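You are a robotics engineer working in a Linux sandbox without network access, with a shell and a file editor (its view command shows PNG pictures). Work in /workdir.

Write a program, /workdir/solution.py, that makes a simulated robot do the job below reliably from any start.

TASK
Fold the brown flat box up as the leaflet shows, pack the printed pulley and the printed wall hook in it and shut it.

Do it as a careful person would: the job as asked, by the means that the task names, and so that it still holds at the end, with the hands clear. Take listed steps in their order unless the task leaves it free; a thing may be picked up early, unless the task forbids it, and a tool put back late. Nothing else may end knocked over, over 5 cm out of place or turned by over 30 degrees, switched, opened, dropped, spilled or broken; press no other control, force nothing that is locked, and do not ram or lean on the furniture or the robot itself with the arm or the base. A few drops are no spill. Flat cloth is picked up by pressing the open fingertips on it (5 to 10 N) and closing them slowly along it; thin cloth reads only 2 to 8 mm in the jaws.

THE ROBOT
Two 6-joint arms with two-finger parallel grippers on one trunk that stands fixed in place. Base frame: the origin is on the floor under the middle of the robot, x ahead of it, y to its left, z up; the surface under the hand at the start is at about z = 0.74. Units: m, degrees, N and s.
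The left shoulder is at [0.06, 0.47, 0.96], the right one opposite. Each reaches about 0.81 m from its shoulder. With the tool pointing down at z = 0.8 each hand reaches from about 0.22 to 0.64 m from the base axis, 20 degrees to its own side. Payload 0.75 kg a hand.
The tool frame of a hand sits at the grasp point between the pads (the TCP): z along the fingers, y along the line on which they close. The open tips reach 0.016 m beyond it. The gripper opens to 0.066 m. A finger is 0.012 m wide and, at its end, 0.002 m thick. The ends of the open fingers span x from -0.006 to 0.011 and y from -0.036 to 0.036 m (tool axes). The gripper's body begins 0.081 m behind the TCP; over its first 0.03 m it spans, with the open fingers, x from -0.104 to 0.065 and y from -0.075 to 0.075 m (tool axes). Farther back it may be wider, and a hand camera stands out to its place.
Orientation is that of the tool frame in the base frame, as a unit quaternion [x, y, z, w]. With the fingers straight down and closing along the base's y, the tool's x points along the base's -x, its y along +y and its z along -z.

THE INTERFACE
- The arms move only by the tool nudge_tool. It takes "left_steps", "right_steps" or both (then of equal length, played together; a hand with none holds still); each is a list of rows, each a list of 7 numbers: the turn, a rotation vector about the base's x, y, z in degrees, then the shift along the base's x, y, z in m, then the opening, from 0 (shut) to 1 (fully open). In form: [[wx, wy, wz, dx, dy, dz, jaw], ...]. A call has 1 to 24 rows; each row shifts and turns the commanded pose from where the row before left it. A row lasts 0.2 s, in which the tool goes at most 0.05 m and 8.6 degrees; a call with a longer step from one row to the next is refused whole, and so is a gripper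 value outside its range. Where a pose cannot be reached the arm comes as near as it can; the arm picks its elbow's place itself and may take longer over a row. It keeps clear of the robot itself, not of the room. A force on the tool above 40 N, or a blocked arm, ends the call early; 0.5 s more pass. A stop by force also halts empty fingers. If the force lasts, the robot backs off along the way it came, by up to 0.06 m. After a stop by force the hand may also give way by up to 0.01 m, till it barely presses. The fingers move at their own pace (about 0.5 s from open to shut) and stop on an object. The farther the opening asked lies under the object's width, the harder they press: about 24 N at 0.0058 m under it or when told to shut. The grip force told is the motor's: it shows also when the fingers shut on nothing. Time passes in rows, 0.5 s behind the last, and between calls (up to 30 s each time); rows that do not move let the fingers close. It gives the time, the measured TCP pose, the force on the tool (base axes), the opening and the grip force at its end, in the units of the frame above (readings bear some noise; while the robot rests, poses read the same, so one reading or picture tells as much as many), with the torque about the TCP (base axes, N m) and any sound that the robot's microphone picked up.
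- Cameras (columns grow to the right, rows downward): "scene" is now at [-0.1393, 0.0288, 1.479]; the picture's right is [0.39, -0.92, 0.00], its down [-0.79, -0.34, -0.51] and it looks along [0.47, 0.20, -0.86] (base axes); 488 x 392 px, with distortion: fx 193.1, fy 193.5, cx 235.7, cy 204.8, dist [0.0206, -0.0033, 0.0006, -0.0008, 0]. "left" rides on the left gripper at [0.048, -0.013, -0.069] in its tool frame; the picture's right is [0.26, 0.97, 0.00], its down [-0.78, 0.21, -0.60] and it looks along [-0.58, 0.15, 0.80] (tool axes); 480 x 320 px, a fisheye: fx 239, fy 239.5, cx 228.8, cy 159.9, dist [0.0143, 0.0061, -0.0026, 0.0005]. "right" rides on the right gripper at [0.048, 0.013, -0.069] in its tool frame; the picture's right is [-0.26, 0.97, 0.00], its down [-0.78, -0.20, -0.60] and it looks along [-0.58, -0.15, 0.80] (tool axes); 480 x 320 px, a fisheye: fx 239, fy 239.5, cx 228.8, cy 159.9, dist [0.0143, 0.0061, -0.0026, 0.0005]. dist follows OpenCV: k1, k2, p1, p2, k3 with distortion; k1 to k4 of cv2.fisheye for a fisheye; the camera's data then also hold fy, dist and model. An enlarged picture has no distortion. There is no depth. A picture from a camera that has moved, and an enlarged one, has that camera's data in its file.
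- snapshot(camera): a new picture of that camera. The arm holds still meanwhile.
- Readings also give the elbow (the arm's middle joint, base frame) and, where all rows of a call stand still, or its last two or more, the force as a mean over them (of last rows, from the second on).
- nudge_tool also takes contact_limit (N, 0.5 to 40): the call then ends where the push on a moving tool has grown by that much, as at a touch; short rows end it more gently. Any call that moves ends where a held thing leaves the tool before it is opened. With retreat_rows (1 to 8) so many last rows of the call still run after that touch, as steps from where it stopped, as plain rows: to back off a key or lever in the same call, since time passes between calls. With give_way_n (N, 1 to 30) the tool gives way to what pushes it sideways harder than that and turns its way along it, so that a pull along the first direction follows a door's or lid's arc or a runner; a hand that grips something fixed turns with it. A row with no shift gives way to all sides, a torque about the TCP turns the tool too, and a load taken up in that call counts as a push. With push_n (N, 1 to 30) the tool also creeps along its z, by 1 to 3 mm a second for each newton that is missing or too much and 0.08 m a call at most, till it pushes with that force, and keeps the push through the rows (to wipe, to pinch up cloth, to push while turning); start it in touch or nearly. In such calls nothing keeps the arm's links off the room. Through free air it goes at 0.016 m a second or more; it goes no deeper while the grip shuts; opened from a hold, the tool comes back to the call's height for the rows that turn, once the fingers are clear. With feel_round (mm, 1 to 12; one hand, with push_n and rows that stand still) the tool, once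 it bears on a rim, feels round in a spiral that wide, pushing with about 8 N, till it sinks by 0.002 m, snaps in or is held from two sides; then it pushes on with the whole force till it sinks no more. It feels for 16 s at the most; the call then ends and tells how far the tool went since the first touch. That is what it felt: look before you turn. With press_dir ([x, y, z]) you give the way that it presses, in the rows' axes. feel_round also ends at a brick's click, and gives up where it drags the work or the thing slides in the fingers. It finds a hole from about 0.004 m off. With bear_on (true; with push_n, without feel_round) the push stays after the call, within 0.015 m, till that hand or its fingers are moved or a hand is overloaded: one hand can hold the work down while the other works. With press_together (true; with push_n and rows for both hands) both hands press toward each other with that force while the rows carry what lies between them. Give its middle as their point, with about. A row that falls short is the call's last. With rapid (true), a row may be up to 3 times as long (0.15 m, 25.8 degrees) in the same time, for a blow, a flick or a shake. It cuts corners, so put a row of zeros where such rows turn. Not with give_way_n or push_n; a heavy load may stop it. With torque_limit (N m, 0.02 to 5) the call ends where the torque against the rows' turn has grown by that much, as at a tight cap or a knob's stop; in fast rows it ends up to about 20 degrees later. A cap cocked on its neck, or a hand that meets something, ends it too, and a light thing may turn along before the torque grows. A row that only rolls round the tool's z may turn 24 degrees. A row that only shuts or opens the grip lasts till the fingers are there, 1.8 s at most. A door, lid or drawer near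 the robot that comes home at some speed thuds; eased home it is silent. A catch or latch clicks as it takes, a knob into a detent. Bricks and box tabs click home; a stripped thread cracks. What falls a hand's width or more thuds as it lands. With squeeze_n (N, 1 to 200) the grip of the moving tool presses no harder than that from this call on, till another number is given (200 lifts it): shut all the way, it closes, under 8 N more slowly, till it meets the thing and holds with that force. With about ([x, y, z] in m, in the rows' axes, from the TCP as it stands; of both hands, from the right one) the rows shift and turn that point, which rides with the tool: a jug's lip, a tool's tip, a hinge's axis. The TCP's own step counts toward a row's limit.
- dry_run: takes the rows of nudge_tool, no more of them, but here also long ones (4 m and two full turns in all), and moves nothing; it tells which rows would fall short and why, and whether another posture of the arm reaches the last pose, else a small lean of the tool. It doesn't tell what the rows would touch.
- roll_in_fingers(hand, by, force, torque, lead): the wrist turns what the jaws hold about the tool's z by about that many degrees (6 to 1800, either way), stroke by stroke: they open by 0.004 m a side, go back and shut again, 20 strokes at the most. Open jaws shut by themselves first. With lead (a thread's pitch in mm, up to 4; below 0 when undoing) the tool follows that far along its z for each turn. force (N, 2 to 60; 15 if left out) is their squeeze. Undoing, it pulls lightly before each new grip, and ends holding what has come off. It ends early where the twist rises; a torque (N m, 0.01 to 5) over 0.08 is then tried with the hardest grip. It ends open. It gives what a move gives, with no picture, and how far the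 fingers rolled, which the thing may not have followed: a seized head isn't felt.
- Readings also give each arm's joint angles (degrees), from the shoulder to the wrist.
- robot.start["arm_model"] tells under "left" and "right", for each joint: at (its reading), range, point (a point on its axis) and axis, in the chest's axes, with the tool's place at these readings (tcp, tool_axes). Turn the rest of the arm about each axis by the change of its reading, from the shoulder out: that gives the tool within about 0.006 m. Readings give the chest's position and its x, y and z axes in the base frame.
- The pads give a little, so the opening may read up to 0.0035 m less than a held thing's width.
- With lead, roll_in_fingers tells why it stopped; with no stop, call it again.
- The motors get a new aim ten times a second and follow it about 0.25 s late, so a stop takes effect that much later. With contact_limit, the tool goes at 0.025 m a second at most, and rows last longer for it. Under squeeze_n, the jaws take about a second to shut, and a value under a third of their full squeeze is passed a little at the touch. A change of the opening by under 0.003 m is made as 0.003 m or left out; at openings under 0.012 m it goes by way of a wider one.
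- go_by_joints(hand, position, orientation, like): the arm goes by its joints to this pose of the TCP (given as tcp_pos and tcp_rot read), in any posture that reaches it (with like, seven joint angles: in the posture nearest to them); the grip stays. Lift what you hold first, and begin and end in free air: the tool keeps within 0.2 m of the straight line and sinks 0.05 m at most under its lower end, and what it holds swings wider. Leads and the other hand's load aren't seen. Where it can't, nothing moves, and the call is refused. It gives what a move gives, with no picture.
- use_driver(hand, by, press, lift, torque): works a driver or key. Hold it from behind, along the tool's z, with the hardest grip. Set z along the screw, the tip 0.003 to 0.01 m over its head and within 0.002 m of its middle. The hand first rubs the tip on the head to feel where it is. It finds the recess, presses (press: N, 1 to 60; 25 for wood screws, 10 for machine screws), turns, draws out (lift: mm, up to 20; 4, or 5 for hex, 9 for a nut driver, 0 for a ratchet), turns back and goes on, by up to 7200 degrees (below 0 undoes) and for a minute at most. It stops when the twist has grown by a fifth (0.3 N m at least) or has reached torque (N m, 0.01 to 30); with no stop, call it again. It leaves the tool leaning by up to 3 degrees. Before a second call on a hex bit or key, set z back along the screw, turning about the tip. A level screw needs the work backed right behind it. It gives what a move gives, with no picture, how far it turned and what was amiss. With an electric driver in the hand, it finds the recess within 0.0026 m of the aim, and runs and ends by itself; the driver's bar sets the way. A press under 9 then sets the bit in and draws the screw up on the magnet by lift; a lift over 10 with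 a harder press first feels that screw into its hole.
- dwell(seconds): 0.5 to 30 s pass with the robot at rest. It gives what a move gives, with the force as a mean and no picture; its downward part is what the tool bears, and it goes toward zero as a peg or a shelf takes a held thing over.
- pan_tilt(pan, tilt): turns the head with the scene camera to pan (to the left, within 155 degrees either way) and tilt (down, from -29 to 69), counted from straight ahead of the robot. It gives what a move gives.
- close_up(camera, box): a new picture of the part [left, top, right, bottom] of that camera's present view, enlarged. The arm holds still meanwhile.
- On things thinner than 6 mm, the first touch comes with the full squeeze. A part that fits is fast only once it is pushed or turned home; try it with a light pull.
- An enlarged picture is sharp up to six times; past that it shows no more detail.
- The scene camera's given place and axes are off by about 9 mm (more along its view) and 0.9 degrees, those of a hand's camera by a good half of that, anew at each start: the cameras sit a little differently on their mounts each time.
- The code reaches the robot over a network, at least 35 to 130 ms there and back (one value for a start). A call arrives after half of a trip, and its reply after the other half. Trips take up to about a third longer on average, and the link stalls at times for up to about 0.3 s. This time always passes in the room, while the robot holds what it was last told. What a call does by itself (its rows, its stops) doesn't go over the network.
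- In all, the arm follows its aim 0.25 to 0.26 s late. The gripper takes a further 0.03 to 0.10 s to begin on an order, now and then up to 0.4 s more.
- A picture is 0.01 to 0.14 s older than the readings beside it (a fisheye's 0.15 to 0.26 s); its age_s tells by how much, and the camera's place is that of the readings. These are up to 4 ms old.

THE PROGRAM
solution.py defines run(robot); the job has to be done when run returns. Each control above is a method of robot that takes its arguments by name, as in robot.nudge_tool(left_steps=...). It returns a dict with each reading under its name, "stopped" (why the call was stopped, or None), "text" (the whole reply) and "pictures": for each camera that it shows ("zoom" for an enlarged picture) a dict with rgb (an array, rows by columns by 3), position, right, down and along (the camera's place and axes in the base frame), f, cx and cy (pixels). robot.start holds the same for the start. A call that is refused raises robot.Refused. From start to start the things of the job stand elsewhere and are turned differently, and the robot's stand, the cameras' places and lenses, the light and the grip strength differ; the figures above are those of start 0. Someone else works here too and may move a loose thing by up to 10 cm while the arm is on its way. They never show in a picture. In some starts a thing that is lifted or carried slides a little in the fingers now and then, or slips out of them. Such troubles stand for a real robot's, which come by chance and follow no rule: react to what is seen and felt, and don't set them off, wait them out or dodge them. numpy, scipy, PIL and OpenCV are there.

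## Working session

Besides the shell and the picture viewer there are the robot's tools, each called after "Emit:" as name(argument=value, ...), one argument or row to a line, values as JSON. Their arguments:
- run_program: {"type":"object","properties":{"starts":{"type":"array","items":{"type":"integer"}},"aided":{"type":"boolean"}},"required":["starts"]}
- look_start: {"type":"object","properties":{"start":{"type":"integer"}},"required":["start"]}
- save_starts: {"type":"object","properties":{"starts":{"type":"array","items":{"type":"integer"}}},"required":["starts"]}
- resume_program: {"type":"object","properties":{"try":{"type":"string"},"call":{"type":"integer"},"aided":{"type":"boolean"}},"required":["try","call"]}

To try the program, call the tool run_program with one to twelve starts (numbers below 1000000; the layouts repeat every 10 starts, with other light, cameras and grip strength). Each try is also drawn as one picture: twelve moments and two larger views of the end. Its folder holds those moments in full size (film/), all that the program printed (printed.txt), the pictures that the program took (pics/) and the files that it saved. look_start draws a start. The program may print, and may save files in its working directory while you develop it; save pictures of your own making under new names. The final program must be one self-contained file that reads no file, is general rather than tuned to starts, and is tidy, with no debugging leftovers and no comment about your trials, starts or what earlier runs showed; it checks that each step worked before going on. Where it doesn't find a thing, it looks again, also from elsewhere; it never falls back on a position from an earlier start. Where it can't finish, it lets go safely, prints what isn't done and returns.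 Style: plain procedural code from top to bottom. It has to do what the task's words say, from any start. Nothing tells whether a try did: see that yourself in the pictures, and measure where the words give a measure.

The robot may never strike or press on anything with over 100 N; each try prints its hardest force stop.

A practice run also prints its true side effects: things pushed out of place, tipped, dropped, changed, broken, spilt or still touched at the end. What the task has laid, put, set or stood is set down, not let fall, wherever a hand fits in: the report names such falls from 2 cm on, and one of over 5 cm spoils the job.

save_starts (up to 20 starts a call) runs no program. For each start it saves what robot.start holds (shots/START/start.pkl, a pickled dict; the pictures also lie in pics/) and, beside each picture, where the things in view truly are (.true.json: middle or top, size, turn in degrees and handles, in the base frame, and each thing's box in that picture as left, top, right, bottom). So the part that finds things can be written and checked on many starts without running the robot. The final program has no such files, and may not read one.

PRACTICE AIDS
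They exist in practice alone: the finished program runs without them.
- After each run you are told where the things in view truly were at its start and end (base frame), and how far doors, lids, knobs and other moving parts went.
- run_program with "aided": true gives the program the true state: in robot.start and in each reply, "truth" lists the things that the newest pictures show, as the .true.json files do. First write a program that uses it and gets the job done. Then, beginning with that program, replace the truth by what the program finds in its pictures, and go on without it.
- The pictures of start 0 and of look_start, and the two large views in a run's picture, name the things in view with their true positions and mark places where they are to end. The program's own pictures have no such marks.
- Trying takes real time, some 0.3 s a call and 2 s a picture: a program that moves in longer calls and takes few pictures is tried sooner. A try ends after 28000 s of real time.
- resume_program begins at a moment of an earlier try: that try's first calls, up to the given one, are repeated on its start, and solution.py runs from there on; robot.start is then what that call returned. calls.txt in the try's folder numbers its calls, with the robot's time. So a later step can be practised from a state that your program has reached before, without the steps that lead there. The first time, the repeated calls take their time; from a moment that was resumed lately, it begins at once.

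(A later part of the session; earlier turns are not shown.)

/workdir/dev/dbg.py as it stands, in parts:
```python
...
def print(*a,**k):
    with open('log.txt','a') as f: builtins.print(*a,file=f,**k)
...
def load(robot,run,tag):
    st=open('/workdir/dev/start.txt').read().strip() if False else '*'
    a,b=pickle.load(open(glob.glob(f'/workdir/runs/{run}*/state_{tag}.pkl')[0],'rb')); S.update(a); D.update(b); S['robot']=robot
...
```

View /tmp/all.png

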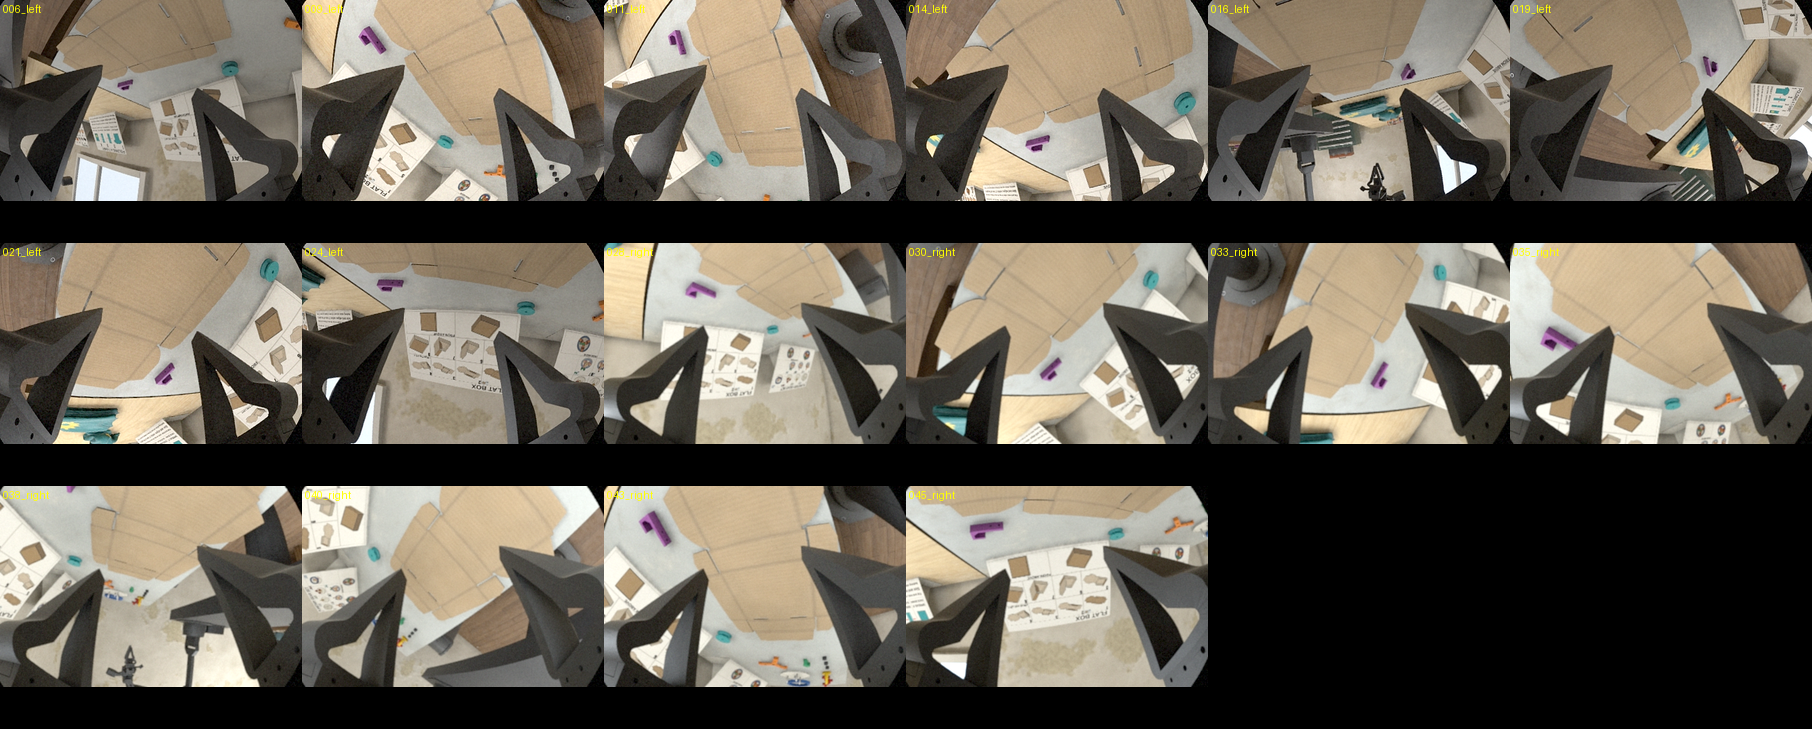

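```bash
cd /workdir; ls; ls runs | tail -5; wc -l src/*.py dev/*; cat src/a_kin.py src/b_move.py
```

```text
dev
pics
runs
shots
solution.py
src
start0
009_start4
010_start13
010_start6
011_start13
011_start6
   86 src/a_kin.py
  127 src/b_move.py
   84 src/c_model.py
  278 src/d_see.py
   33 dev/dbg.py
    2 dev/l.sh
  240 dev/lib.py
    2 dev/mk.sh
   13 dev/off.py
   17 dev/sheet.py
   28 dev/t1.py
   27 dev/t2.py
  937 total
import cv2
import numpy as np
from scipy.optimize import least_squares
from scipy.spatial.transform import Rotation

HANDS = ('left', 'right')
TABLE = 0.74
UP = np.array([0.0, 0.0, 1.0])

# What the program knows at the moment: readings, commands, calibration, the box's pose and folds.
S = {}


class Failed(Exception):
    """A step that could not be done."""


# ---------------------------------------------------------------- geometry and arm kinematics

SHOULDER = {'left': np.array([0.06, 0.47, 0.96]), 'right': np.array([0.06, -0.47, 0.96])}
TOOL_LENGTH = 0.1997
TOOL_IN_WRIST = np.array([[0.0, 0, 1], [0, 1, 0], [-1, 0, 0]])
JOINT_LOW = np.array([-170, -100, 17, -170, 8, -171])
JOINT_HIGH = np.array([170, 68.5, 170, 170, 122, 171])


def unit(v):
    v = np.asarray(v, float)
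    return v / np.linalg.norm(v)


def turn(degrees):
    return Rotation.from_rotvec(np.asarray(degrees, float), degrees=True).as_matrix()


def turn_of(R):
    return Rotation.from_matrix(R).as_rotvec(degrees=True)


def rx(a):
    c, s = np.cos(np.radians(a)), np.sin(np.radians(a))
    return np.array([[1, 0, 0], [0, c, -s], [0, s, c]])


def ry(a):
    c, s = np.cos(np.radians(a)), np.sin(np.radians(a))
    return np.array([[c, 0, s], [0, 1, 0], [-s, 0, c]])


def rz(a):
    c, s = np.cos(np.radians(a)), np.sin(np.radians(a))
    return np.array([[c, -s, 0], [s, c, 0], [0, 0, 1]])


def heading(v):
    return np.degrees(np.arctan2(v[1], v[0]))


def tool(azimuth, tilt, roll=0.0):
    """Tool axes: fingers tilted from straight down toward the azimuth, rolled about themselves."""
    return rz(azimuth) @ ry(-tilt) @ np.diag([-1.0, 1, -1]) @ rz(roll)


def forward(hand, q):
    base = rz(q[0])
    forearm = base @ ry(q[1] + q[2] - 90)
    wrist = SHOULDER[hand] + base @ ry(q[1]) @ [0.06, 0, 0.3] + 0.3 * forearm[:, 0]
    R = forearm @ rx(q[3]) @ ry(q[4]) @ rx(q[5]) @ TOOL_IN_WRIST
    return wrist + TOOL_LENGTH * R[:, 2], R


def inverse(hand, p, R):
    w = p - TOOL_LENGTH * R[:, 2] - SHOULDER[hand]
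    upper, offset = np.hypot(0.3, 0.06), np.degrees(np.arctan2(0.06, 0.3))
    bend = np.arccos(np.clip((w @ w - upper ** 2 - 0.09) / (0.6 * upper), -1, 1))
    lean = np.arctan2(np.hypot(w[0], w[1]), w[2]) - np.arctan2(0.3 * np.sin(bend), upper + 0.3 * np.cos(bend))
    q = [heading(w), np.degrees(lean) - offset, np.degrees(bend) + offset]
    M = (rz(q[0]) @ ry(q[1] + q[2] - 90)).T @ R @ TOOL_IN_WRIST.T
    wrist = [np.arctan2(M[1, 0], -M[2, 0]), np.arccos(np.clip(M[0, 0], -1, 1)), np.arctan2(M[0, 1], M[0, 2])]
    return np.array([*q, *np.degrees(wrist)])


def joint_margin(q):
    return min((q - JOINT_LOW).min(), (JOINT_HIGH - q).min())


# ---------------------------------------------------------------- moving the arms

# The joints stick within a band around their aim and sag a little (degrees); the commands lead by that much.
BAND = np.array([0.22, 1.42, 0.66, 0.42, 0.45, 0.40])
SAG = np.array([0, -1.15, -0.25, 0, -0.1, 0])
OPENING = 0.066
TIP = np.array([0.0025, 0.0, 0.015])


def note(reply):
    if 'clock' in reply:
        S['reading'] = reply
    return reply


def read_pose(hand):
    r = S['reading']
    return np.array(r[hand + '_tcp_pos']), Rotation.from_quat(r[hand + '_tcp_rot']).as_matrix()


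def read_joints(hand):
    return inverse(hand, *read_pose(hand))


def true_pose(hand):
    return forward(hand, read_joints(hand) + S['zero'][hand])


def aimed_pose(hand):
    return forward(hand, S['aim'][hand] + S['zero'][hand])


def gap(hand):
    return S['reading'][hand + '_finger_gap']


def restart_from_reading(hand):
    S['aim'][hand] = read_joints(hand)
    S['way'][hand] = np.zeros(6)
    S['command'][hand] = forward(hand, S['aim'][hand] + SAG)


def learn_command(hand, gain=0.7):
    """After a move through free air, the readings tell where the command really stands."""
    p, R = S['command'][hand]
    p1, R1 = forward(hand, read_joints(hand) + SAG + BAND * S['way'][hand])
    S['command'][hand] = (p + gain * (p1 - p), turn(gain * turn_of(R1 @ R.T)) @ R)


def joints_for(hand, p, R):
    return inverse(hand, p, R) - S['zero'][hand]


def play(tracks, rest=0, **options):
    """Run {hand: [(joints, jaw), ...]}; returns the text of the replies. Raises Failed at a force stop."""
    length = max(len(t) for t in tracks.values()) + rest
    rows = {hand: [] for hand in tracks}
    for i in range(length):
        steps = {}
        for hand, track in tracks.items():
            q, jaw = track[min(i, len(track) - 1)]
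            S['way'][hand] = np.clip(S['way'][hand] + (q - S['aim'][hand]) / 0.08, -1, 1)
            p, R = forward(hand, q + SAG + BAND * S['way'][hand])
            p0, R0 = S['command'][hand]
            steps[hand] = np.r_[turn_of(R @ R0.T), p - p0]
            S['aim'][hand], S['command'][hand], S['jaw'][hand] = q, (p, R), jaw
        n = 1 + int(max(max(np.linalg.norm(s[:3]) / 8.55, np.linalg.norm(s[3:]) / 0.0499) for s in steps.values()))
        for hand, step in steps.items():
            rows[hand] += [[float(v) for v in (*(step / n), S['jaw'][hand])]] * n
    text = ''
    for i in range(0, len(next(iter(rows.values()))), 24):
        reply = note(S['robot'].nudge_tool(**{hand + '_steps': r[i:i + 24] for hand, r in rows.items()}, **options))
        text += reply['text']
        if reply['stopped']:
            for hand in tracks:
                restart_from_reading(hand)
            raise Failed('a move was stopped: ' + str(reply['stopped']))
    return text


def joint_track(hand, q, jaw=None, speed=0.035):
    q0 = S['aim'][hand]
    (p0, R0), (p1, R1) = forward(hand, q0), forward(hand, q)
    n = 1 + int(max(np.linalg.norm(p1 - p0) / speed, np.linalg.norm(turn_of(R1 @ R0.T)) / 7.5, np.abs(q - q0).max() / 9))
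    return [(q0 + (q - q0) * (i + 1) / n, S['jaw'][hand] if jaw is None else jaw) for i in range(n)]


def swing(targets, jaw=None, rest=2):
    """Move through free air by the joints: {hand: joints}."""
    play({hand: joint_track(hand, q, jaw) for hand, q in targets.items()}, rest=rest)
    for hand in targets:
        learn_command(hand)


def line_track(hand, poses, speed=0.02, spin=6.0, point=TIP):
    """Straight lines of a point of the tool through [(place, axes, jaw), ...]; None keeps what was."""
    p0, R0 = aimed_pose(hand)
    p0, jaw, track = p0 + R0 @ point, S['jaw'][hand], []
    for p, R, *more in poses:
        p, R = p0 if p is None else np.asarray(p, float), R0 if R is None else R
        jaw = more[0] if more else jaw
        spun = turn_of(R @ R0.T)
        n = 1 + int(max(np.linalg.norm(p - p0) / speed, np.linalg.norm(spun) / spin))
        for t in np.arange(1, n + 1) / n:
            Rt = turn(t * spun) @ R0
            track.append((joints_for(hand, p0 + t * (p - p0) - Rt @ point, Rt), jaw))
        p0, R0 = p, R
    return track


def line(hand, poses, speed=0.02, point=TIP, rest=0, free=False, **options):
    text = play({hand: line_track(hand, poses, speed, point=point)}, rest=rest, **options)
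    if free:
        learn_command(hand)
    return text


def tip_at(hand, point=TIP):
    p, R = true_pose(hand)
    return p + R @ point


def park_joints(hand):
    side = 1 if hand == 'left' else -1
    return inverse(hand, np.array([0.40, 0.40 * side, 1.02]), tool(0, 10))
```

```bash
cd /workdir; cat src/c_model.py src/d_see.py; cat dev/dbg.py dev/mk.sh dev/l.sh dev/off.py dev/sheet.py
```

```text
# ---------------------------------------------------------------- the box as hinged panels
# Box frame: origin under the middle of the bottom, X toward the far side wall, Y toward the front wall, Z up.

def blank_panels():
    """name: (parent, a point of the crease, its axis, outline), all in the flat blank."""
    def mirrored(half):
        return half + [(-x, y) for x, y in half[::-1]]

    panels = {
        'bottom': (None, None, None, mirrored([(.0815, -.0767), (.0815, .0767)])),
        'front': ('bottom', (0, .0767), (1, 0), mirrored([(.082, .0767), (.082, .125)])),
        'top': ('front', (0, .125), (1, 0), mirrored([(.0785, .125), (.0785, .1316)])),
        'inner': ('top', (0, .1316), (1, 0),
                  mirrored([(.0785, .1316), (.0757, .178), (.062, .178), (.060, .181), (.029, .181), (.027, .178)])),
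        'back': ('bottom', (0, -.0767), (-1, 0), mirrored([(.0805, -.1247), (.0805, -.0767)])),
        'lid': ('back', (0, -.1247), (-1, 0), mirrored([(.077, -.2676), (.077, -.1247)])),
        'flap': ('lid', (0, -.2676), (-1, 0), mirrored([(.060, -.308), (.0715, -.2676)]))}
    side = [(.0815, -.0735), (.129, -.0735), (.129, .0735), (.0815, .0735)]
    front_ear = [(.084, .0735), (.127, .0735), (.127, .1135), (.117, .1333), (.084, .1333)]
    back_ear = [(.084, -.129), (.117, -.129), (.127, -.109), (.127, -.0735), (.084, -.0735)]
    wing = [(.077, -.2615), (.116, -.246), (.116, -.1755), (.109, -.161), (.101, -.149), (.092, -.139),
            (.084, -.1335), (.077, -.1315)]
    for where, s in (('far', 1), ('near', -1)):
        for name, parent, point, axis, outline in (
                ('side', 'bottom', (s * .0815, 0), (0, -s), side),
                ('front ear', where + ' side', (0, .0735), (1, 0), front_ear),
                ('back ear', where + ' side', (0, -.0735), (-1, 0), back_ear),
                ('wing', 'lid', (s * .077, 0), (0, -s), wing)):
            panels[where + ' ' + name] = (parent, point, axis, [(s * x, y) for x, y in outline][::s])
    return panels


PANELS = blank_panels()
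THICK = 0.003


def cut_edges(step=0.005):
    """Points (x, y, outward nx, ny) along each panel's share of the blank's outline."""
    outlines = {name: np.array(panel[3], 'float32') for name, panel in PANELS.items()}
    edges = {}
    for name, outline in outlines.items():
        points = []
        for a, b in zip(outline, np.roll(outline, -1, 0)):
            along = unit(b - a)
            out = np.array([along[1], -along[0]])
            n = int(np.linalg.norm(b - a) / step)
            for i in range(n):
                p = a + (b - a) * (i + 0.5) / n
                beyond = tuple(float(v) for v in 1000 * (p + 0.005 * out))
                if all(cv2.pointPolygonTest(1000 * o, beyond, False) < 0 for o in outlines.values()):
                    points.append([*p, *out])
        edges[name] = np.array(points).reshape(-1, 4)
    return edges


CUT_EDGES = cut_edges()


def panel_frames(folds):
    """For each panel the turn and shift that take it from the flat blank to where these folds put it."""
    frames = {'bottom': (np.eye(3), np.zeros(3))}
    for name, (parent, point, axis, _) in PANELS.items():
        if parent:
            R = turn(np.array([*axis, 0.0]) * folds.get(name, 0))
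            c = np.array([*point, THICK / 2])
            A, a = frames[parent]
            frames[name] = (A @ R, A @ (c - R @ c) + a)
    return frames


def from_box(points, pose=None):
    x, y, yaw = S['box'] if pose is None else pose
    return np.asarray(points, float) @ rz(yaw).T + [x, y, TABLE]


def to_box(points):
    x, y, yaw = S['box']
    return (np.asarray(points, float) - [x, y, TABLE]) @ rz(yaw)


def box_tool(azimuth, tilt, roll=0.0):
    return tool(S['box'][2] + azimuth, tilt, roll)


# ---------------------------------------------------------------- cameras

def camera_axes(pic):
    return np.column_stack([pic['right'], pic['down'], pic['along']])


def placed(pic, position, axes):
    return dict(pic, position=position, right=axes[:, 0], down=axes[:, 1], along=axes[:, 2])


def nudged(pic, x):
    """The picture with its camera shifted by x[:3] (mm) and turned by x[3:] (degrees)."""
    return placed(pic, pic['position'] + np.asarray(x[:3]) / 1000, turn(x[3:]) @ camera_axes(pic))


def on_hand(pic, zero, mount):
    """A hand camera's picture, placed by the joints' zeros and the mount's error."""
    hand, (p0, R0) = pic['hand'], pic['read']
    p, R = forward(hand, inverse(hand, p0, R0) + zero)
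    return placed(pic, p + R @ (R0.T @ (pic['told'][0] - p0) + mount[:3] / 1000), R @ turn(mount[3:]) @ R0.T @ pic['told'][1])


def corrected(pic):
    if 'hand' in pic:
        return on_hand(pic, S['zero'][pic['hand']], S['mount'][pic['hand']])
    return nudged(placed(pic, *pic['told']), S['mount']['scene'])


def take(camera, box=None):
    """A picture, or an enlarged part of one, with its camera where the calibration puts it."""
    if box is None:
        pic = note(S['robot'].snapshot(camera=camera))['pictures'][camera]
    else:
        pic = note(S['robot'].close_up(camera=camera, box=[int(round(v)) for v in box]))['pictures']['zoom']
    pic = dict(pic, told=(np.array(pic['position']), camera_axes(pic)))
    if camera in HANDS:
        pic.update(hand=camera, read=read_pose(camera))
    return corrected(pic)


def close_look(centre, half):
    """The scene camera's enlarged view of what lies within about `half` of a point."""
    scene = corrected(S['scene'])
    u, v = project(scene, centre)[0]
    k = half * scene['f'] / ((centre - scene['position']) @ scene['along'])
    height, width = scene['rgb'].shape[:2]
    wide = k * width / height
    u, v = np.clip(u, wide, width - wide), np.clip(v, k, height - k)
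    return take('scene', [u - wide, v - k, u + wide, v + k])


def project(pic, points):
    x, y, z = ((np.atleast_2d(points) - pic['position']) @ camera_axes(pic)).T
    k = pic.get('dist')
    if pic.get('model') == 'fisheye':
        r = np.hypot(x, y) + 1e-12
        t = np.arctan2(r, z)
        s = t * (1 + k[0] * t ** 2 + k[1] * t ** 4 + k[2] * t ** 6 + k[3] * t ** 8) / r
        a, b = x * s, y * s
    else:
        z = np.maximum(z, 1e-4)
        a, b = x / z, y / z
        if k is not None:
            r2 = a * a + b * b
            s = 1 + k[0] * r2 + k[1] * r2 ** 2 + k[4] * r2 ** 3
            a, b = (a * s + 2 * k[2] * a * b + k[3] * (r2 + 2 * a * a),
                    b * s + k[2] * (r2 + 2 * b * b) + 2 * k[3] * a * b)
    return np.column_stack([pic['cx'] + pic['f'] * a, pic['cy'] + pic.get('fy', pic['f']) * b])


def sample(image, uv):
    uv = np.clip(uv, -1e4, 1e4).astype('float32')
    return cv2.remap(image, uv[..., 0], uv[..., 1], cv2.INTER_LINEAR, borderValue=(np.nan,) * 4)


def top_view(pic, xs, ys, z):
    """The picture's colours on a level grid (rows along x, columns along y)."""
    X, Y = np.meshgrid(xs, ys, indexing='ij')
    uv = project(pic, np.column_stack([X.ravel(), Y.ravel(), np.full(X.size, z)]))
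    return sample(pic['rgb'].astype('float32'), uv.reshape(*X.shape, 2))


def brownness(pic):
    if 'brown' not in pic:
        rgb = cv2.GaussianBlur(pic['rgb'].astype('float32'), (0, 0), 0.8)
        brown = rgb[..., 0] - rgb[..., 2]
        if 'hand' in pic:
            dark = (rgb.sum(2) < 0.3 * np.percentile(rgb.sum(2), 80)).astype('uint8')
            dark = cv2.dilate(cv2.morphologyEx(dark, cv2.MORPH_OPEN, np.ones((7, 7))), np.ones((5, 5)))
            brown[dark > 0] = np.nan
        pic['brown'] = brown
    return pic['brown']


def flat_outline(names):
    """Points on the upper cut edges of these flat panels, and points just outside them (box frame)."""
    e = np.vstack([CUT_EDGES[n] for n in names])
    points = np.column_stack([e[:, :2], np.full(len(e), THICK)])
    return points, np.column_stack([e[:, 2:], np.zeros(len(e))])


def find_outline(pic, points, outward, reach):
    """Where the card's colour ends, within `reach` pixels across each outline point: pixels, normals, found."""
    brown = brownness(pic)
    uv = project(pic, points)
    along = project(pic, points + 0.001 * np.cross(UP, outward)) - uv
    normal = np.column_stack([along[:, 1], -along[:, 0]])
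    normal /= np.linalg.norm(normal, axis=1)[:, None] + 1e-9
    normal *= np.sign(((project(pic, points + 0.001 * outward) - uv) * normal).sum(1))[:, None]
    s = np.arange(-reach - 2, reach + 2.01, 0.5)
    profile = sample(brown, uv[:, None] + s[None, :, None] * normal[:, None])
    fall, s = np.nan_to_num(profile[:, :-6] - profile[:, 6:]), s[3:-3]
    i = np.clip((fall * (1 - 0.3 * np.abs(s) / reach)).argmax(1), 1, len(s) - 2)
    a, b, c = (fall[np.arange(len(uv)), i + d] for d in (-1, 0, 1))
    offset = s[i] + 0.5 * np.clip(0.5 * (a - c) / np.minimum(a - 2 * b + c, -1e-6), -1, 1)
    found = (b > 0.25 * (np.nanpercentile(brown, 90) - np.nanpercentile(brown, 10))) & (b >= a) & (b >= c)
    return uv + offset[:, None] * normal, normal, found


def outline_errors(pic, points, match):
    pixels, normal, found = match
    return ((project(pic, points[found]) - pixels[found]) * normal[found]).sum(1)


def fit_flat(pics, names, pose, reaches):
    """The box's pose that lays these flat panels' outline on the pictures, and how many points agree."""
    points, outward = flat_outline(names)
    scale = np.array([0.001, 0.001, 0.3])
    pose = np.array(pose, float)
    for reach in reaches:
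        matches = [find_outline(pic, from_box(points, pose), outward @ rz(pose[2]).T, reach) for pic in pics]

        def errors(x):
            world = from_box(points, pose + x * scale)
            return np.concatenate([outline_errors(pic, world, m) for pic, m in zip(pics, matches)] + [0.05 * x])

        fit = least_squares(errors, np.zeros(3), loss='cauchy', f_scale=max(reach / 5, 0.7))
        pose += fit.x * scale
    return pose, int((np.abs(fit.fun[:-3]) < 1.5).sum())


def search_blank(scene):
    """The flat blank's rough pose: where its shape best covers brown and is ringed by something else."""
    cell = 0.005
    xs, ys = np.arange(-0.1, 1.05, cell), np.arange(-0.85, 0.85, cell)
    r, g, b = np.nan_to_num(top_view(scene, xs, ys, TABLE)).transpose(2, 0, 1)
    warmth = (r - b) / (r + g + b + 30)
    low, high = np.percentile(warmth[70:150, 100:240], [20, 92])
    card = (np.clip((warmth - low) / (high - low), 0, 1) * (g < r) * (g > b)).astype('float32')
    best = (-1, None)
    for yaw in range(-180, 180, 4):
        shape = np.zeros((141, 141), 'uint8')
        for panel in PANELS.values():
            corners = np.array(panel[3]) @ rz(yaw)[:2, :2].T / cell + 70
            cv2.fillPoly(shape, [np.round(corners[:, ::-1]).astype('int32')], 1)
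        ring = cv2.dilate(shape, np.ones((7, 7))) - shape
        score = cv2.matchTemplate(card, (shape / shape.sum() - ring / ring.sum()).astype('float32'), cv2.TM_CCORR)
        i, j = np.unravel_index(score.argmax(), score.shape)
        if score[i, j] > best[0]:
            best = (score[i, j], (xs[i + 70], ys[j + 70], yaw))
    return best


def locate_blank():
    for pan, tilt in ((None, None), (-15, 55), (15, 45)):
        if pan is not None:
            note(S['robot'].pan_tilt(pan=pan, tilt=tilt))
        S['scene'] = take('scene')
        score, pose = search_blank(S['scene'])
        if score > 0.3:
            pic = close_look(from_box([0, -0.06, 0], pose), 0.24)
            S['box'], agree = fit_flat([pic], PANELS, pose, (14, 8, 4))
            if agree > 100:
                return pic
    raise Failed('the flat box was not found')


def fit_camera(pic, points, outward, reaches):
    """The outline's pixels in a picture whose camera may stand well off its told place."""
    x = np.zeros(6)
    for reach in reaches:
        match = find_outline(nudged(pic, x), points, outward, reach)
        x = least_squares(lambda x: np.r_[outline_errors(nudged(pic, x), points, match), x / [15, 15, 15, 4, 4, 4] * reach / 6],
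                          x, loss='cauchy', f_scale=max(reach / 5, 0.5)).x
    pixels, normal, found = match
    found[found] = np.abs(outline_errors(nudged(pic, x), points, match)) < 0.8
    return pixels, normal, found


def calibration_views(hand):
    """Joint angles from which a hand's camera sees the blank, with the wrist turned in different ways."""
    side = 1 if hand == 'left' else -1
    centre = from_box([0, -0.05, 0])
    views = []
    for roll, tilt, lean, height in ((0, 35, 0, 0.23), (-60, 25, 30, 0.17), (-110, 30, -10, 0.21), (-40, 10, -40, 0.15),
                                     (30, 40, -35, 0.14), (100, 30, 15, 0.20), (70, 15, 45, 0.15), (0, 45, 35, 0.17)):
        bearing = heading(centre - SHOULDER[hand])
        R = tool(bearing + side * lean, tilt, side * roll)
        sight = R @ unit([-0.4, 0, 0.9])
        p = centre + sight * (height + 0.07) / min(sight[2], -0.75) - R @ [0.048, 0, -0.069]
        p[2] = TABLE + height
        p[0] = np.clip(p[0], 0.30 + 0.1 * R[0, 2], 0.52)
        for _ in range(40):
            q = joints_for(hand, p, R)
            if q[1] < 60 and q[2] > 35:
                break
            p[:2] -= 0.01 * unit((p - SHOULDER[hand])[:2])
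        if joint_margin(q) > 5:
            views.append(q)
    return views


def adjust_cameras(shots):
    """Fit joint zeros, camera mounts and the blank's poses to all outlines: shots of (picture, match, pose number)."""
    points, _ = flat_outline(PANELS)
    poses = np.array(S['blank poses'])
    spread = np.r_[np.tile([0.8, 0.8, 0.8, 2.5, 2.5, 4, 4, 4, 4, 0.4, 0.4, 0.4], 2), 7, 7, 9, 0.7, 0.7, 0.7]

    def unpack(x):
        for i, hand in enumerate(HANDS):
            S['zero'][hand], S['mount'][hand] = x[12 * i:12 * i + 6], x[12 * i + 6:12 * i + 12]
        S['mount']['scene'] = x[24:30]
        return poses + x[30:].reshape(-1, 3) * [0.001, 0.001, 0.3]

    def errors(x):
        world = [from_box(points, pose) for pose in unpack(x)]
        return np.concatenate([outline_errors(corrected(pic), world[k], match)[::2] / 1.5 for pic, match, k in shots]
                              + [x[:30] / spread, x[30:] / 30])

    start = np.r_[S['zero']['left'], S['mount']['left'], S['zero']['right'], S['mount']['right'], S['mount']['scene'],
                  np.zeros(poses.size)]
    fit = least_squares(errors, start, loss='soft_l1', x_scale='jac', max_nfev=25)
    S['blank poses'] = list(unpack(fit.x))
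    return [np.sqrt(np.mean(outline_errors(corrected(pic), from_box(points, S['blank poses'][k]), match) ** 2))
            for pic, match, k in shots]


def calibrate():
    """Use the flat blank as a target to find the joints' zeros and where the three cameras really sit."""
    points, outward = flat_outline(PANELS)
    for _ in range(4):
        before = locate_blank()
        pose = S['box'].copy()
        pics = [before]
        for hand in HANDS:
            for q in calibration_views(hand):
                swing({hand: q}, jaw=1, rest=3)
                pics.append(take(hand))
            swing({hand: park_joints(hand)})
        pics.append(locate_blank())
        if np.all(np.abs(S['box'] - pose) < [0.002, 0.002, 0.5]):
            break
    else:
        raise Failed('the flat box did not lie still')
    S['blank poses'] = [pose]
    for reaches in ((40, 25, 14, 7, 3), (8, 4, 2)):
        pose = S['blank poses'][0]
        shots = [(pic, fit_camera(corrected(pic), from_box(points, pose), outward @ rz(pose[2]).T,
                                  reaches if 'hand' in pic else (6, 3)), 0) for pic in pics]
        shots = [shot for shot in shots if shot[1][2].sum() > 50]
        errors = adjust_cameras(shots)
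    S['box'] = S['blank poses'][0]
    S['dbg'] = (pics, [s[1][2].sum() for s in shots], errors)
    for hand in HANDS:
        if sum(e < 2 and shot[0].get('hand') == hand for e, shot in zip(errors, shots)) < 4:
            raise Failed('the %s hand camera could not be calibrated' % hand)


def begin(robot):
    S.clear()
    S.update(robot=robot, reading=robot.start, aim={}, way={}, command={}, jaw=dict.fromkeys(HANDS, 1.0), folds={},
             zero={hand: np.zeros(6) for hand in HANDS}, mount={camera: np.zeros(6) for camera in (*HANDS, 'scene')})
    for hand in HANDS:
        restart_from_reading(hand)
    swing({hand: park_joints(hand) for hand in HANDS})
    note(robot.pan_tilt(pan=0, tilt=52))



# ======== development aids
import builtins, pickle, glob, time
np.set_printoptions(precision=4,suppress=True,linewidth=200)
D={'n':0,'truth':{}}
def print(*a,**k):
    with open('log.txt','a') as f: builtins.print(*a,file=f,**k)
_note=note
def note(r):
    D['n']+=1
    for t in r.get('truth',[]): D['truth'][t['name'].replace('brown flat box ','')]=t
    if 'clock' in r:
        extra=[l for l in r['text'].split('\n') if not l.startswith(('clock','left_','right_','chest','head pan','left joints allow','right joints allow'))]
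        if extra: print('   !',D['n'],extra)
    return _note(r)
SHORT={'right side':'sN','left side':'sF','right front ear':'fN','left front ear':'fF','right back ear':'bN','left back ear':'bF','front wall':'F','wall top':'T','inner wall':'I','back wall':'B','lid':'L','right lid wing':'wN','left lid wing':'wF','lid flap':'P'}
def fm(v,k=1,d=0): return '['+' '.join(f'{x*k:.{d}f}' for x in v)+']'
def truebox():
    b=D['truth']['brown flat box']; return np.array([*b['centre'][:2],(b['yaw'])%360-180])
def tstate(ang=None):
    T=D['truth']; b=T.get('brown flat box')
    if not b: return ''
    return ' '.join(['box',fm(to_box(b['centre']),1000),f"{truebox()[2]-S['box'][2]:.0f}/{b['tilt']}"]+[f"{s}={T[n]['now']:.0f}" for n,s in SHORT.items() if n in T and (s in ang.split() if ang else abs(T[n]['now'])>1.5)])
def show(h,tag='',ang=None,point=TIP):
    p,R=aimed_pose(h); t=tip_at(h,point)
    print(D['n'],tag,h[0],'tip',fm(to_box(t),1000),'err',fm(to_box(t)-to_box(p+R@point),1000),'F',fm(np.array(S['reading'][h+'_force'])@rz(S['box'][2])),tstate(ang))
def save(tag):
    pickle.dump(({k:v for k,v in S.items() if k not in('robot','dbg')},D),open(f'state_{tag}.pkl','wb')); print('SAVED',tag,'call',D['n'])
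def load(robot,run,tag):
    st=open('/workdir/dev/start.txt').read().strip() if False else '*'
    a,b=pickle.load(open(glob.glob(f'/workdir/runs/{run}*/state_{tag}.pkl')[0],'rb')); S.update(a); D.update(b); S['robot']=robot
bp=lambda *p: from_box(p)
def look(X=0,Y=0,half=0.14): return close_look(bp(X,Y,0.03),half)
#!/bin/bash
cd /workdir; cat src/*.py dev/dbg.py - > solution.py
#!/bin/bash
cd /workdir; d=$(ls -d runs/* | tail -1); echo $d; cat $d/log.txt | cut -c1-260; python3 dev/sheet.py l "${1:-:}" ${2:-4} ${3:-1} >/dev/null 2>&1
import sys,json,glob
exec(''.join(open(f).read() for f in sorted(glob.glob('/workdir/src/*.py')))+open('/workdir/dev/dbg.py').read())
from PIL import Image
print=builtins.print
def getpic(f):
    p=json.load(open(f[:-4]+'.json')); p={k:(np.array(v) if isinstance(v,list) else v) for k,v in p.items()}
    p['rgb']=np.array(Image.open(f).convert('RGB')); return p
def bright(a):
    a=a/255.; return np.ascontiguousarray((np.clip(a/np.percentile(a,99.5),0,1)**0.7*255).astype('uint8'))
def sheet(ims,c=4,f='/tmp/all.png'):
    h=max(i.shape[0] for i in ims); w=max(i.shape[1] for i in ims); W=np.zeros((h*((len(ims)+c-1)//c),w*min(c,len(ims)),3),'uint8')
    for k,i in enumerate(ims): W[k//c*h:k//c*h+i.shape[0],k%c*w:k%c*w+i.shape[1]]=i
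    Image.fromarray(W).save(f)
import sys,glob,os
from PIL import Image,ImageDraw
import numpy as np
run=sorted(glob.glob('/workdir/runs/*'))[-1] if sys.argv[1]=='l' else glob.glob(f'/workdir/runs/{int(sys.argv[1]):03d}_*')[0]
fs=[f for f in sorted(glob.glob(run+'/pics/*.png')) if not os.path.basename(f).startswith('000')]
sel=sys.argv[2] if len(sys.argv)>2 else ':'
fs=eval(f'fs[{sel}]') if ':' in sel else [fs[int(i)] for i in sel.split(',')]
c=int(sys.argv[3]) if len(sys.argv)>3 else min(4,len(fs))
sc=float(sys.argv[4]) if len(sys.argv)>4 else 1
w,h=int(488*sc),int(392*sc)
W=Image.new('RGB',(w*c,h*((len(fs)+c-1)//c)))
for i,f in enumerate(fs):
    im=Image.open(f).convert('RGB'); a=np.array(im)/255.; a=np.clip(a/np.percentile(a,99.5),0,1)**0.7; im=Image.fromarray((a*255).astype('uint8'))
    k=min(w/im.width,h/im.height); im=im.resize((int(im.width*k),int(im.height*k)),Image.LANCZOS)
    ImageDraw.Draw(im).text((3,3),os.path.basename(f)[:-4],fill=(255,255,0))
    W.paste(im,((i%c)*w,(i//c)*h))
W.save('/tmp/all.png'); print(run,len(fs))
```

View /workdir/start0/pics/000_scene.png

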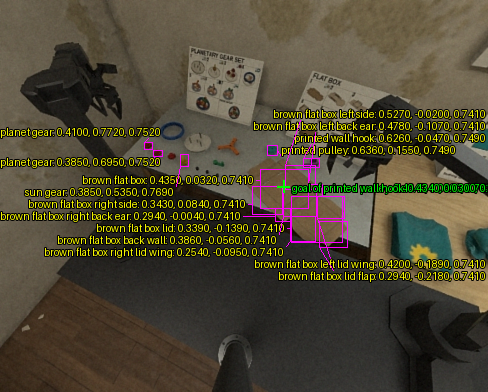

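```bash
cd /workdir; ls pics; ls runs/011_start6; tail -20 runs/011_start6/log.txt; tail -5 runs/011_start6/calls.txt; cat shots/6/pics/000_scene.true.json | python3 -c "
import json,sys
d=json.load(sys.stdin)
for t in (d if isinstance(d,list) else d.get('things',d)):
    print(t)
" | cut -c1-400 | head -30
```

```text
calls.txt
film
film.png
log.txt
pics
pics.pkl
printed.txt
solution.py
state_cal.pkl
{'left': array([-0.544 ,  0.2582,  0.0936,  1.4065,  0.0045,  0.4073]), 'right': array([ 0.3432, -0.3755,  0.6032, -1.3734,  0.3684, -1.0583])} {'left': array([ 2.3399, -5.8072, -2.4936, -0.6911,  0.0297,  0.0258]), 'right': array([ 0.4707, -3.268 , -0.8349,  0.1316, -0.0011,  0.0109]), 'scene': array([ 5.1953,  7.9038, 18.7055,  1.5365,  0.7367,  0.9854])} [  0.4316   0.0126 -10.203 ] 39.25049686431885
[np.int64(186), np.int64(139), np.int64(132), np.int64(116), np.int64(101), np.int64(119), np.int64(114), np.int64(98), np.int64(115), np.int64(146), np.int64(92), np.int64(120), np.int64(113), np.int64(136), np.int64(130), np.int64(106), np.int64(101), np.int64(189)] [0.23 0.25 0.28 0.32 0.34 0.21 0.26 0.16 0.28 0.25 0.23 0.16 0.16 0.28 0.17 0.23 0.34 0.24]
box [2 2 1] 0/0
SAVED cal call 40
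36 61.0 s nudge_tool
37 61.1 s snapshot
38 64.2 s nudge_tool
39 64.3 s snapshot
40 64.6 s close_up
{'name': 'brown flat box', 'centre': [0.434, 0.014, 0.741], 'size': [0.163, 0.153, 0.003], 'yaw': 170.0, 'tilt': 0, 'foot_top_z': [0.74, 0.743], 'box': [205, 196, 240, 226]}
{'name': 'printed pulley', 'centre': [0.653, 0.134, 0.749], 'size': [0.05, 0.05, 0.019], 'yaw': 99.0, 'tilt': 0, 'foot_top_z': [0.74, 0.759], 'box': [193, 175, 203, 184]}
{'name': 'brown flat box inside', 'top': [0.434, 0.012, 0.743], 'size': [0.136, 0.116], 'yaw': 170.0}
{'name': 'printed wall hook', 'centre': [0.566, -0.216, 0.749], 'size': [0.072, 0.036, 0.019], 'yaw': -100.0, 'tilt': 0, 'foot_top_z': [0.74, 0.759], 'box': [258, 182, 272, 189]}
{'name': 'brown flat box lid', 'centre': [0.4, -0.18, 0.741], 'moves': 'turns', 'axis': [-0.98, 0.17, 0.0], 'pivot': [0.413, -0.109, 0.741], 'now': 0.0, 'shut_open': [90.0, 0.0], 'box': [249, 199, 280, 226]}
{'name': 'brown flat box lid flap', 'centre': [0.384, -0.269, 0.741], 'handles': [[0.382, -0.281, 0.741]], 'moves': 'turns', 'axis': [-0.98, 0.17, 0.0], 'pivot': [0.388, -0.25, 0.741], 'now': 0.0, 'shut_open': [90.0, 0.0], 'box': [278, 201, 289, 226]}
{'name': 'brown flat box right lid wing', 'centre': [0.306, -0.166, 0.741], 'handles': [[0.29, -0.175, 0.741]], 'moves': 'turns', 'axis': [0.17, 0.98, 0.0], 'pivot': [0.324, -0.166, 0.741], 'now': 0.0, 'shut_open': [90.0, 0.0], 'box': [251, 225, 279, 234]}
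{'name': 'planet gear', 'centre': [0.385, 0.695, 0.752], 'size': [0.04, 0.04, 0.024], 'yaw': 101.0, 'tilt': 0, 'foot_top_z': [0.74, 0.764], 'box': [65, 230, 77, 239]}
{'name': 'brown flat box left lid wing', 'centre': [0.494, -0.199, 0.741], 'handles': [[0.505, -0.212, 0.741]], 'moves': 'turns', 'axis': [-0.17, -0.98, 0.0], 'pivot': [0.476, -0.193, 0.741], 'now': 0.0, 'shut_open': [90.0, 0.0], 'box': [251, 193, 276, 200]}
{'name': 'brown flat box back wall', 'centre': [0.417, -0.086, 0.741], 'moves': 'turns', 'axis': [-0.98, 0.17, 0.0], 'pivot': [0.421, -0.062, 0.741], 'now': -0.0, 'shut_open': [90.0, 0.0], 'box': [238, 197, 250, 226]}
{'name': 'planet gear', 'centre': [0.41, 0.772, 0.752], 'size': [0.04, 0.04, 0.024], 'yaw': 112.0, 'tilt': 0, 'foot_top_z': [0.74, 0.764], 'box': [49, 228, 61, 237]}
{'name': 'brown flat box right back ear', 'centre': [0.313, -0.067, 0.741], 'handles': [[0.314, -0.088, 0.741]], 'moves': 'turns', 'axis': [-0.98, 0.17, 0.0], 'pivot': [0.317, -0.04, 0.741], 'now': 0.0, 'shut_open': [90.0, 0.0], 'box': [237, 226, 250, 235]}
{'name': 'brown flat box left back ear', 'centre': [0.521, -0.103, 0.741], 'handles': [[0.508, -0.122, 0.741]], 'moves': 'turns', 'axis': [-0.98, 0.17, 0.0], 'pivot': [0.526, -0.077, 0.741], 'now': 0.0, 'shut_open': [90.0, 0.0], 'box': [240, 191, 251, 198]}
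{'name': 'sun gear', 'centre': [0.385, 0.535, 0.769], 'size': [0.041, 0.041, 0.058], 'yaw': -83.0, 'tilt': 0, 'foot_top_z': [0.74, 0.798], 'box': [101, 224, 115, 235]}
{'name': 'brown flat box right side', 'centre': [0.33, 0.032, 0.741], 'moves': 'turns', 'axis': [0.17, 0.98, 0.0], 'pivot': [0.354, 0.028, 0.741], 'now': -0.0, 'shut_open': [90.0, 0.0], 'box': [204, 224, 237, 235]}
{'name': 'ring gear', 'centre': [0.56, 0.715, 0.748], 'size': [0.132, 0.132, 0.016], 'yaw': -90.0, 'tilt': 0, 'foot_top_z': [0.74, 0.756], 'box': [65, 193, 97, 216]}
```

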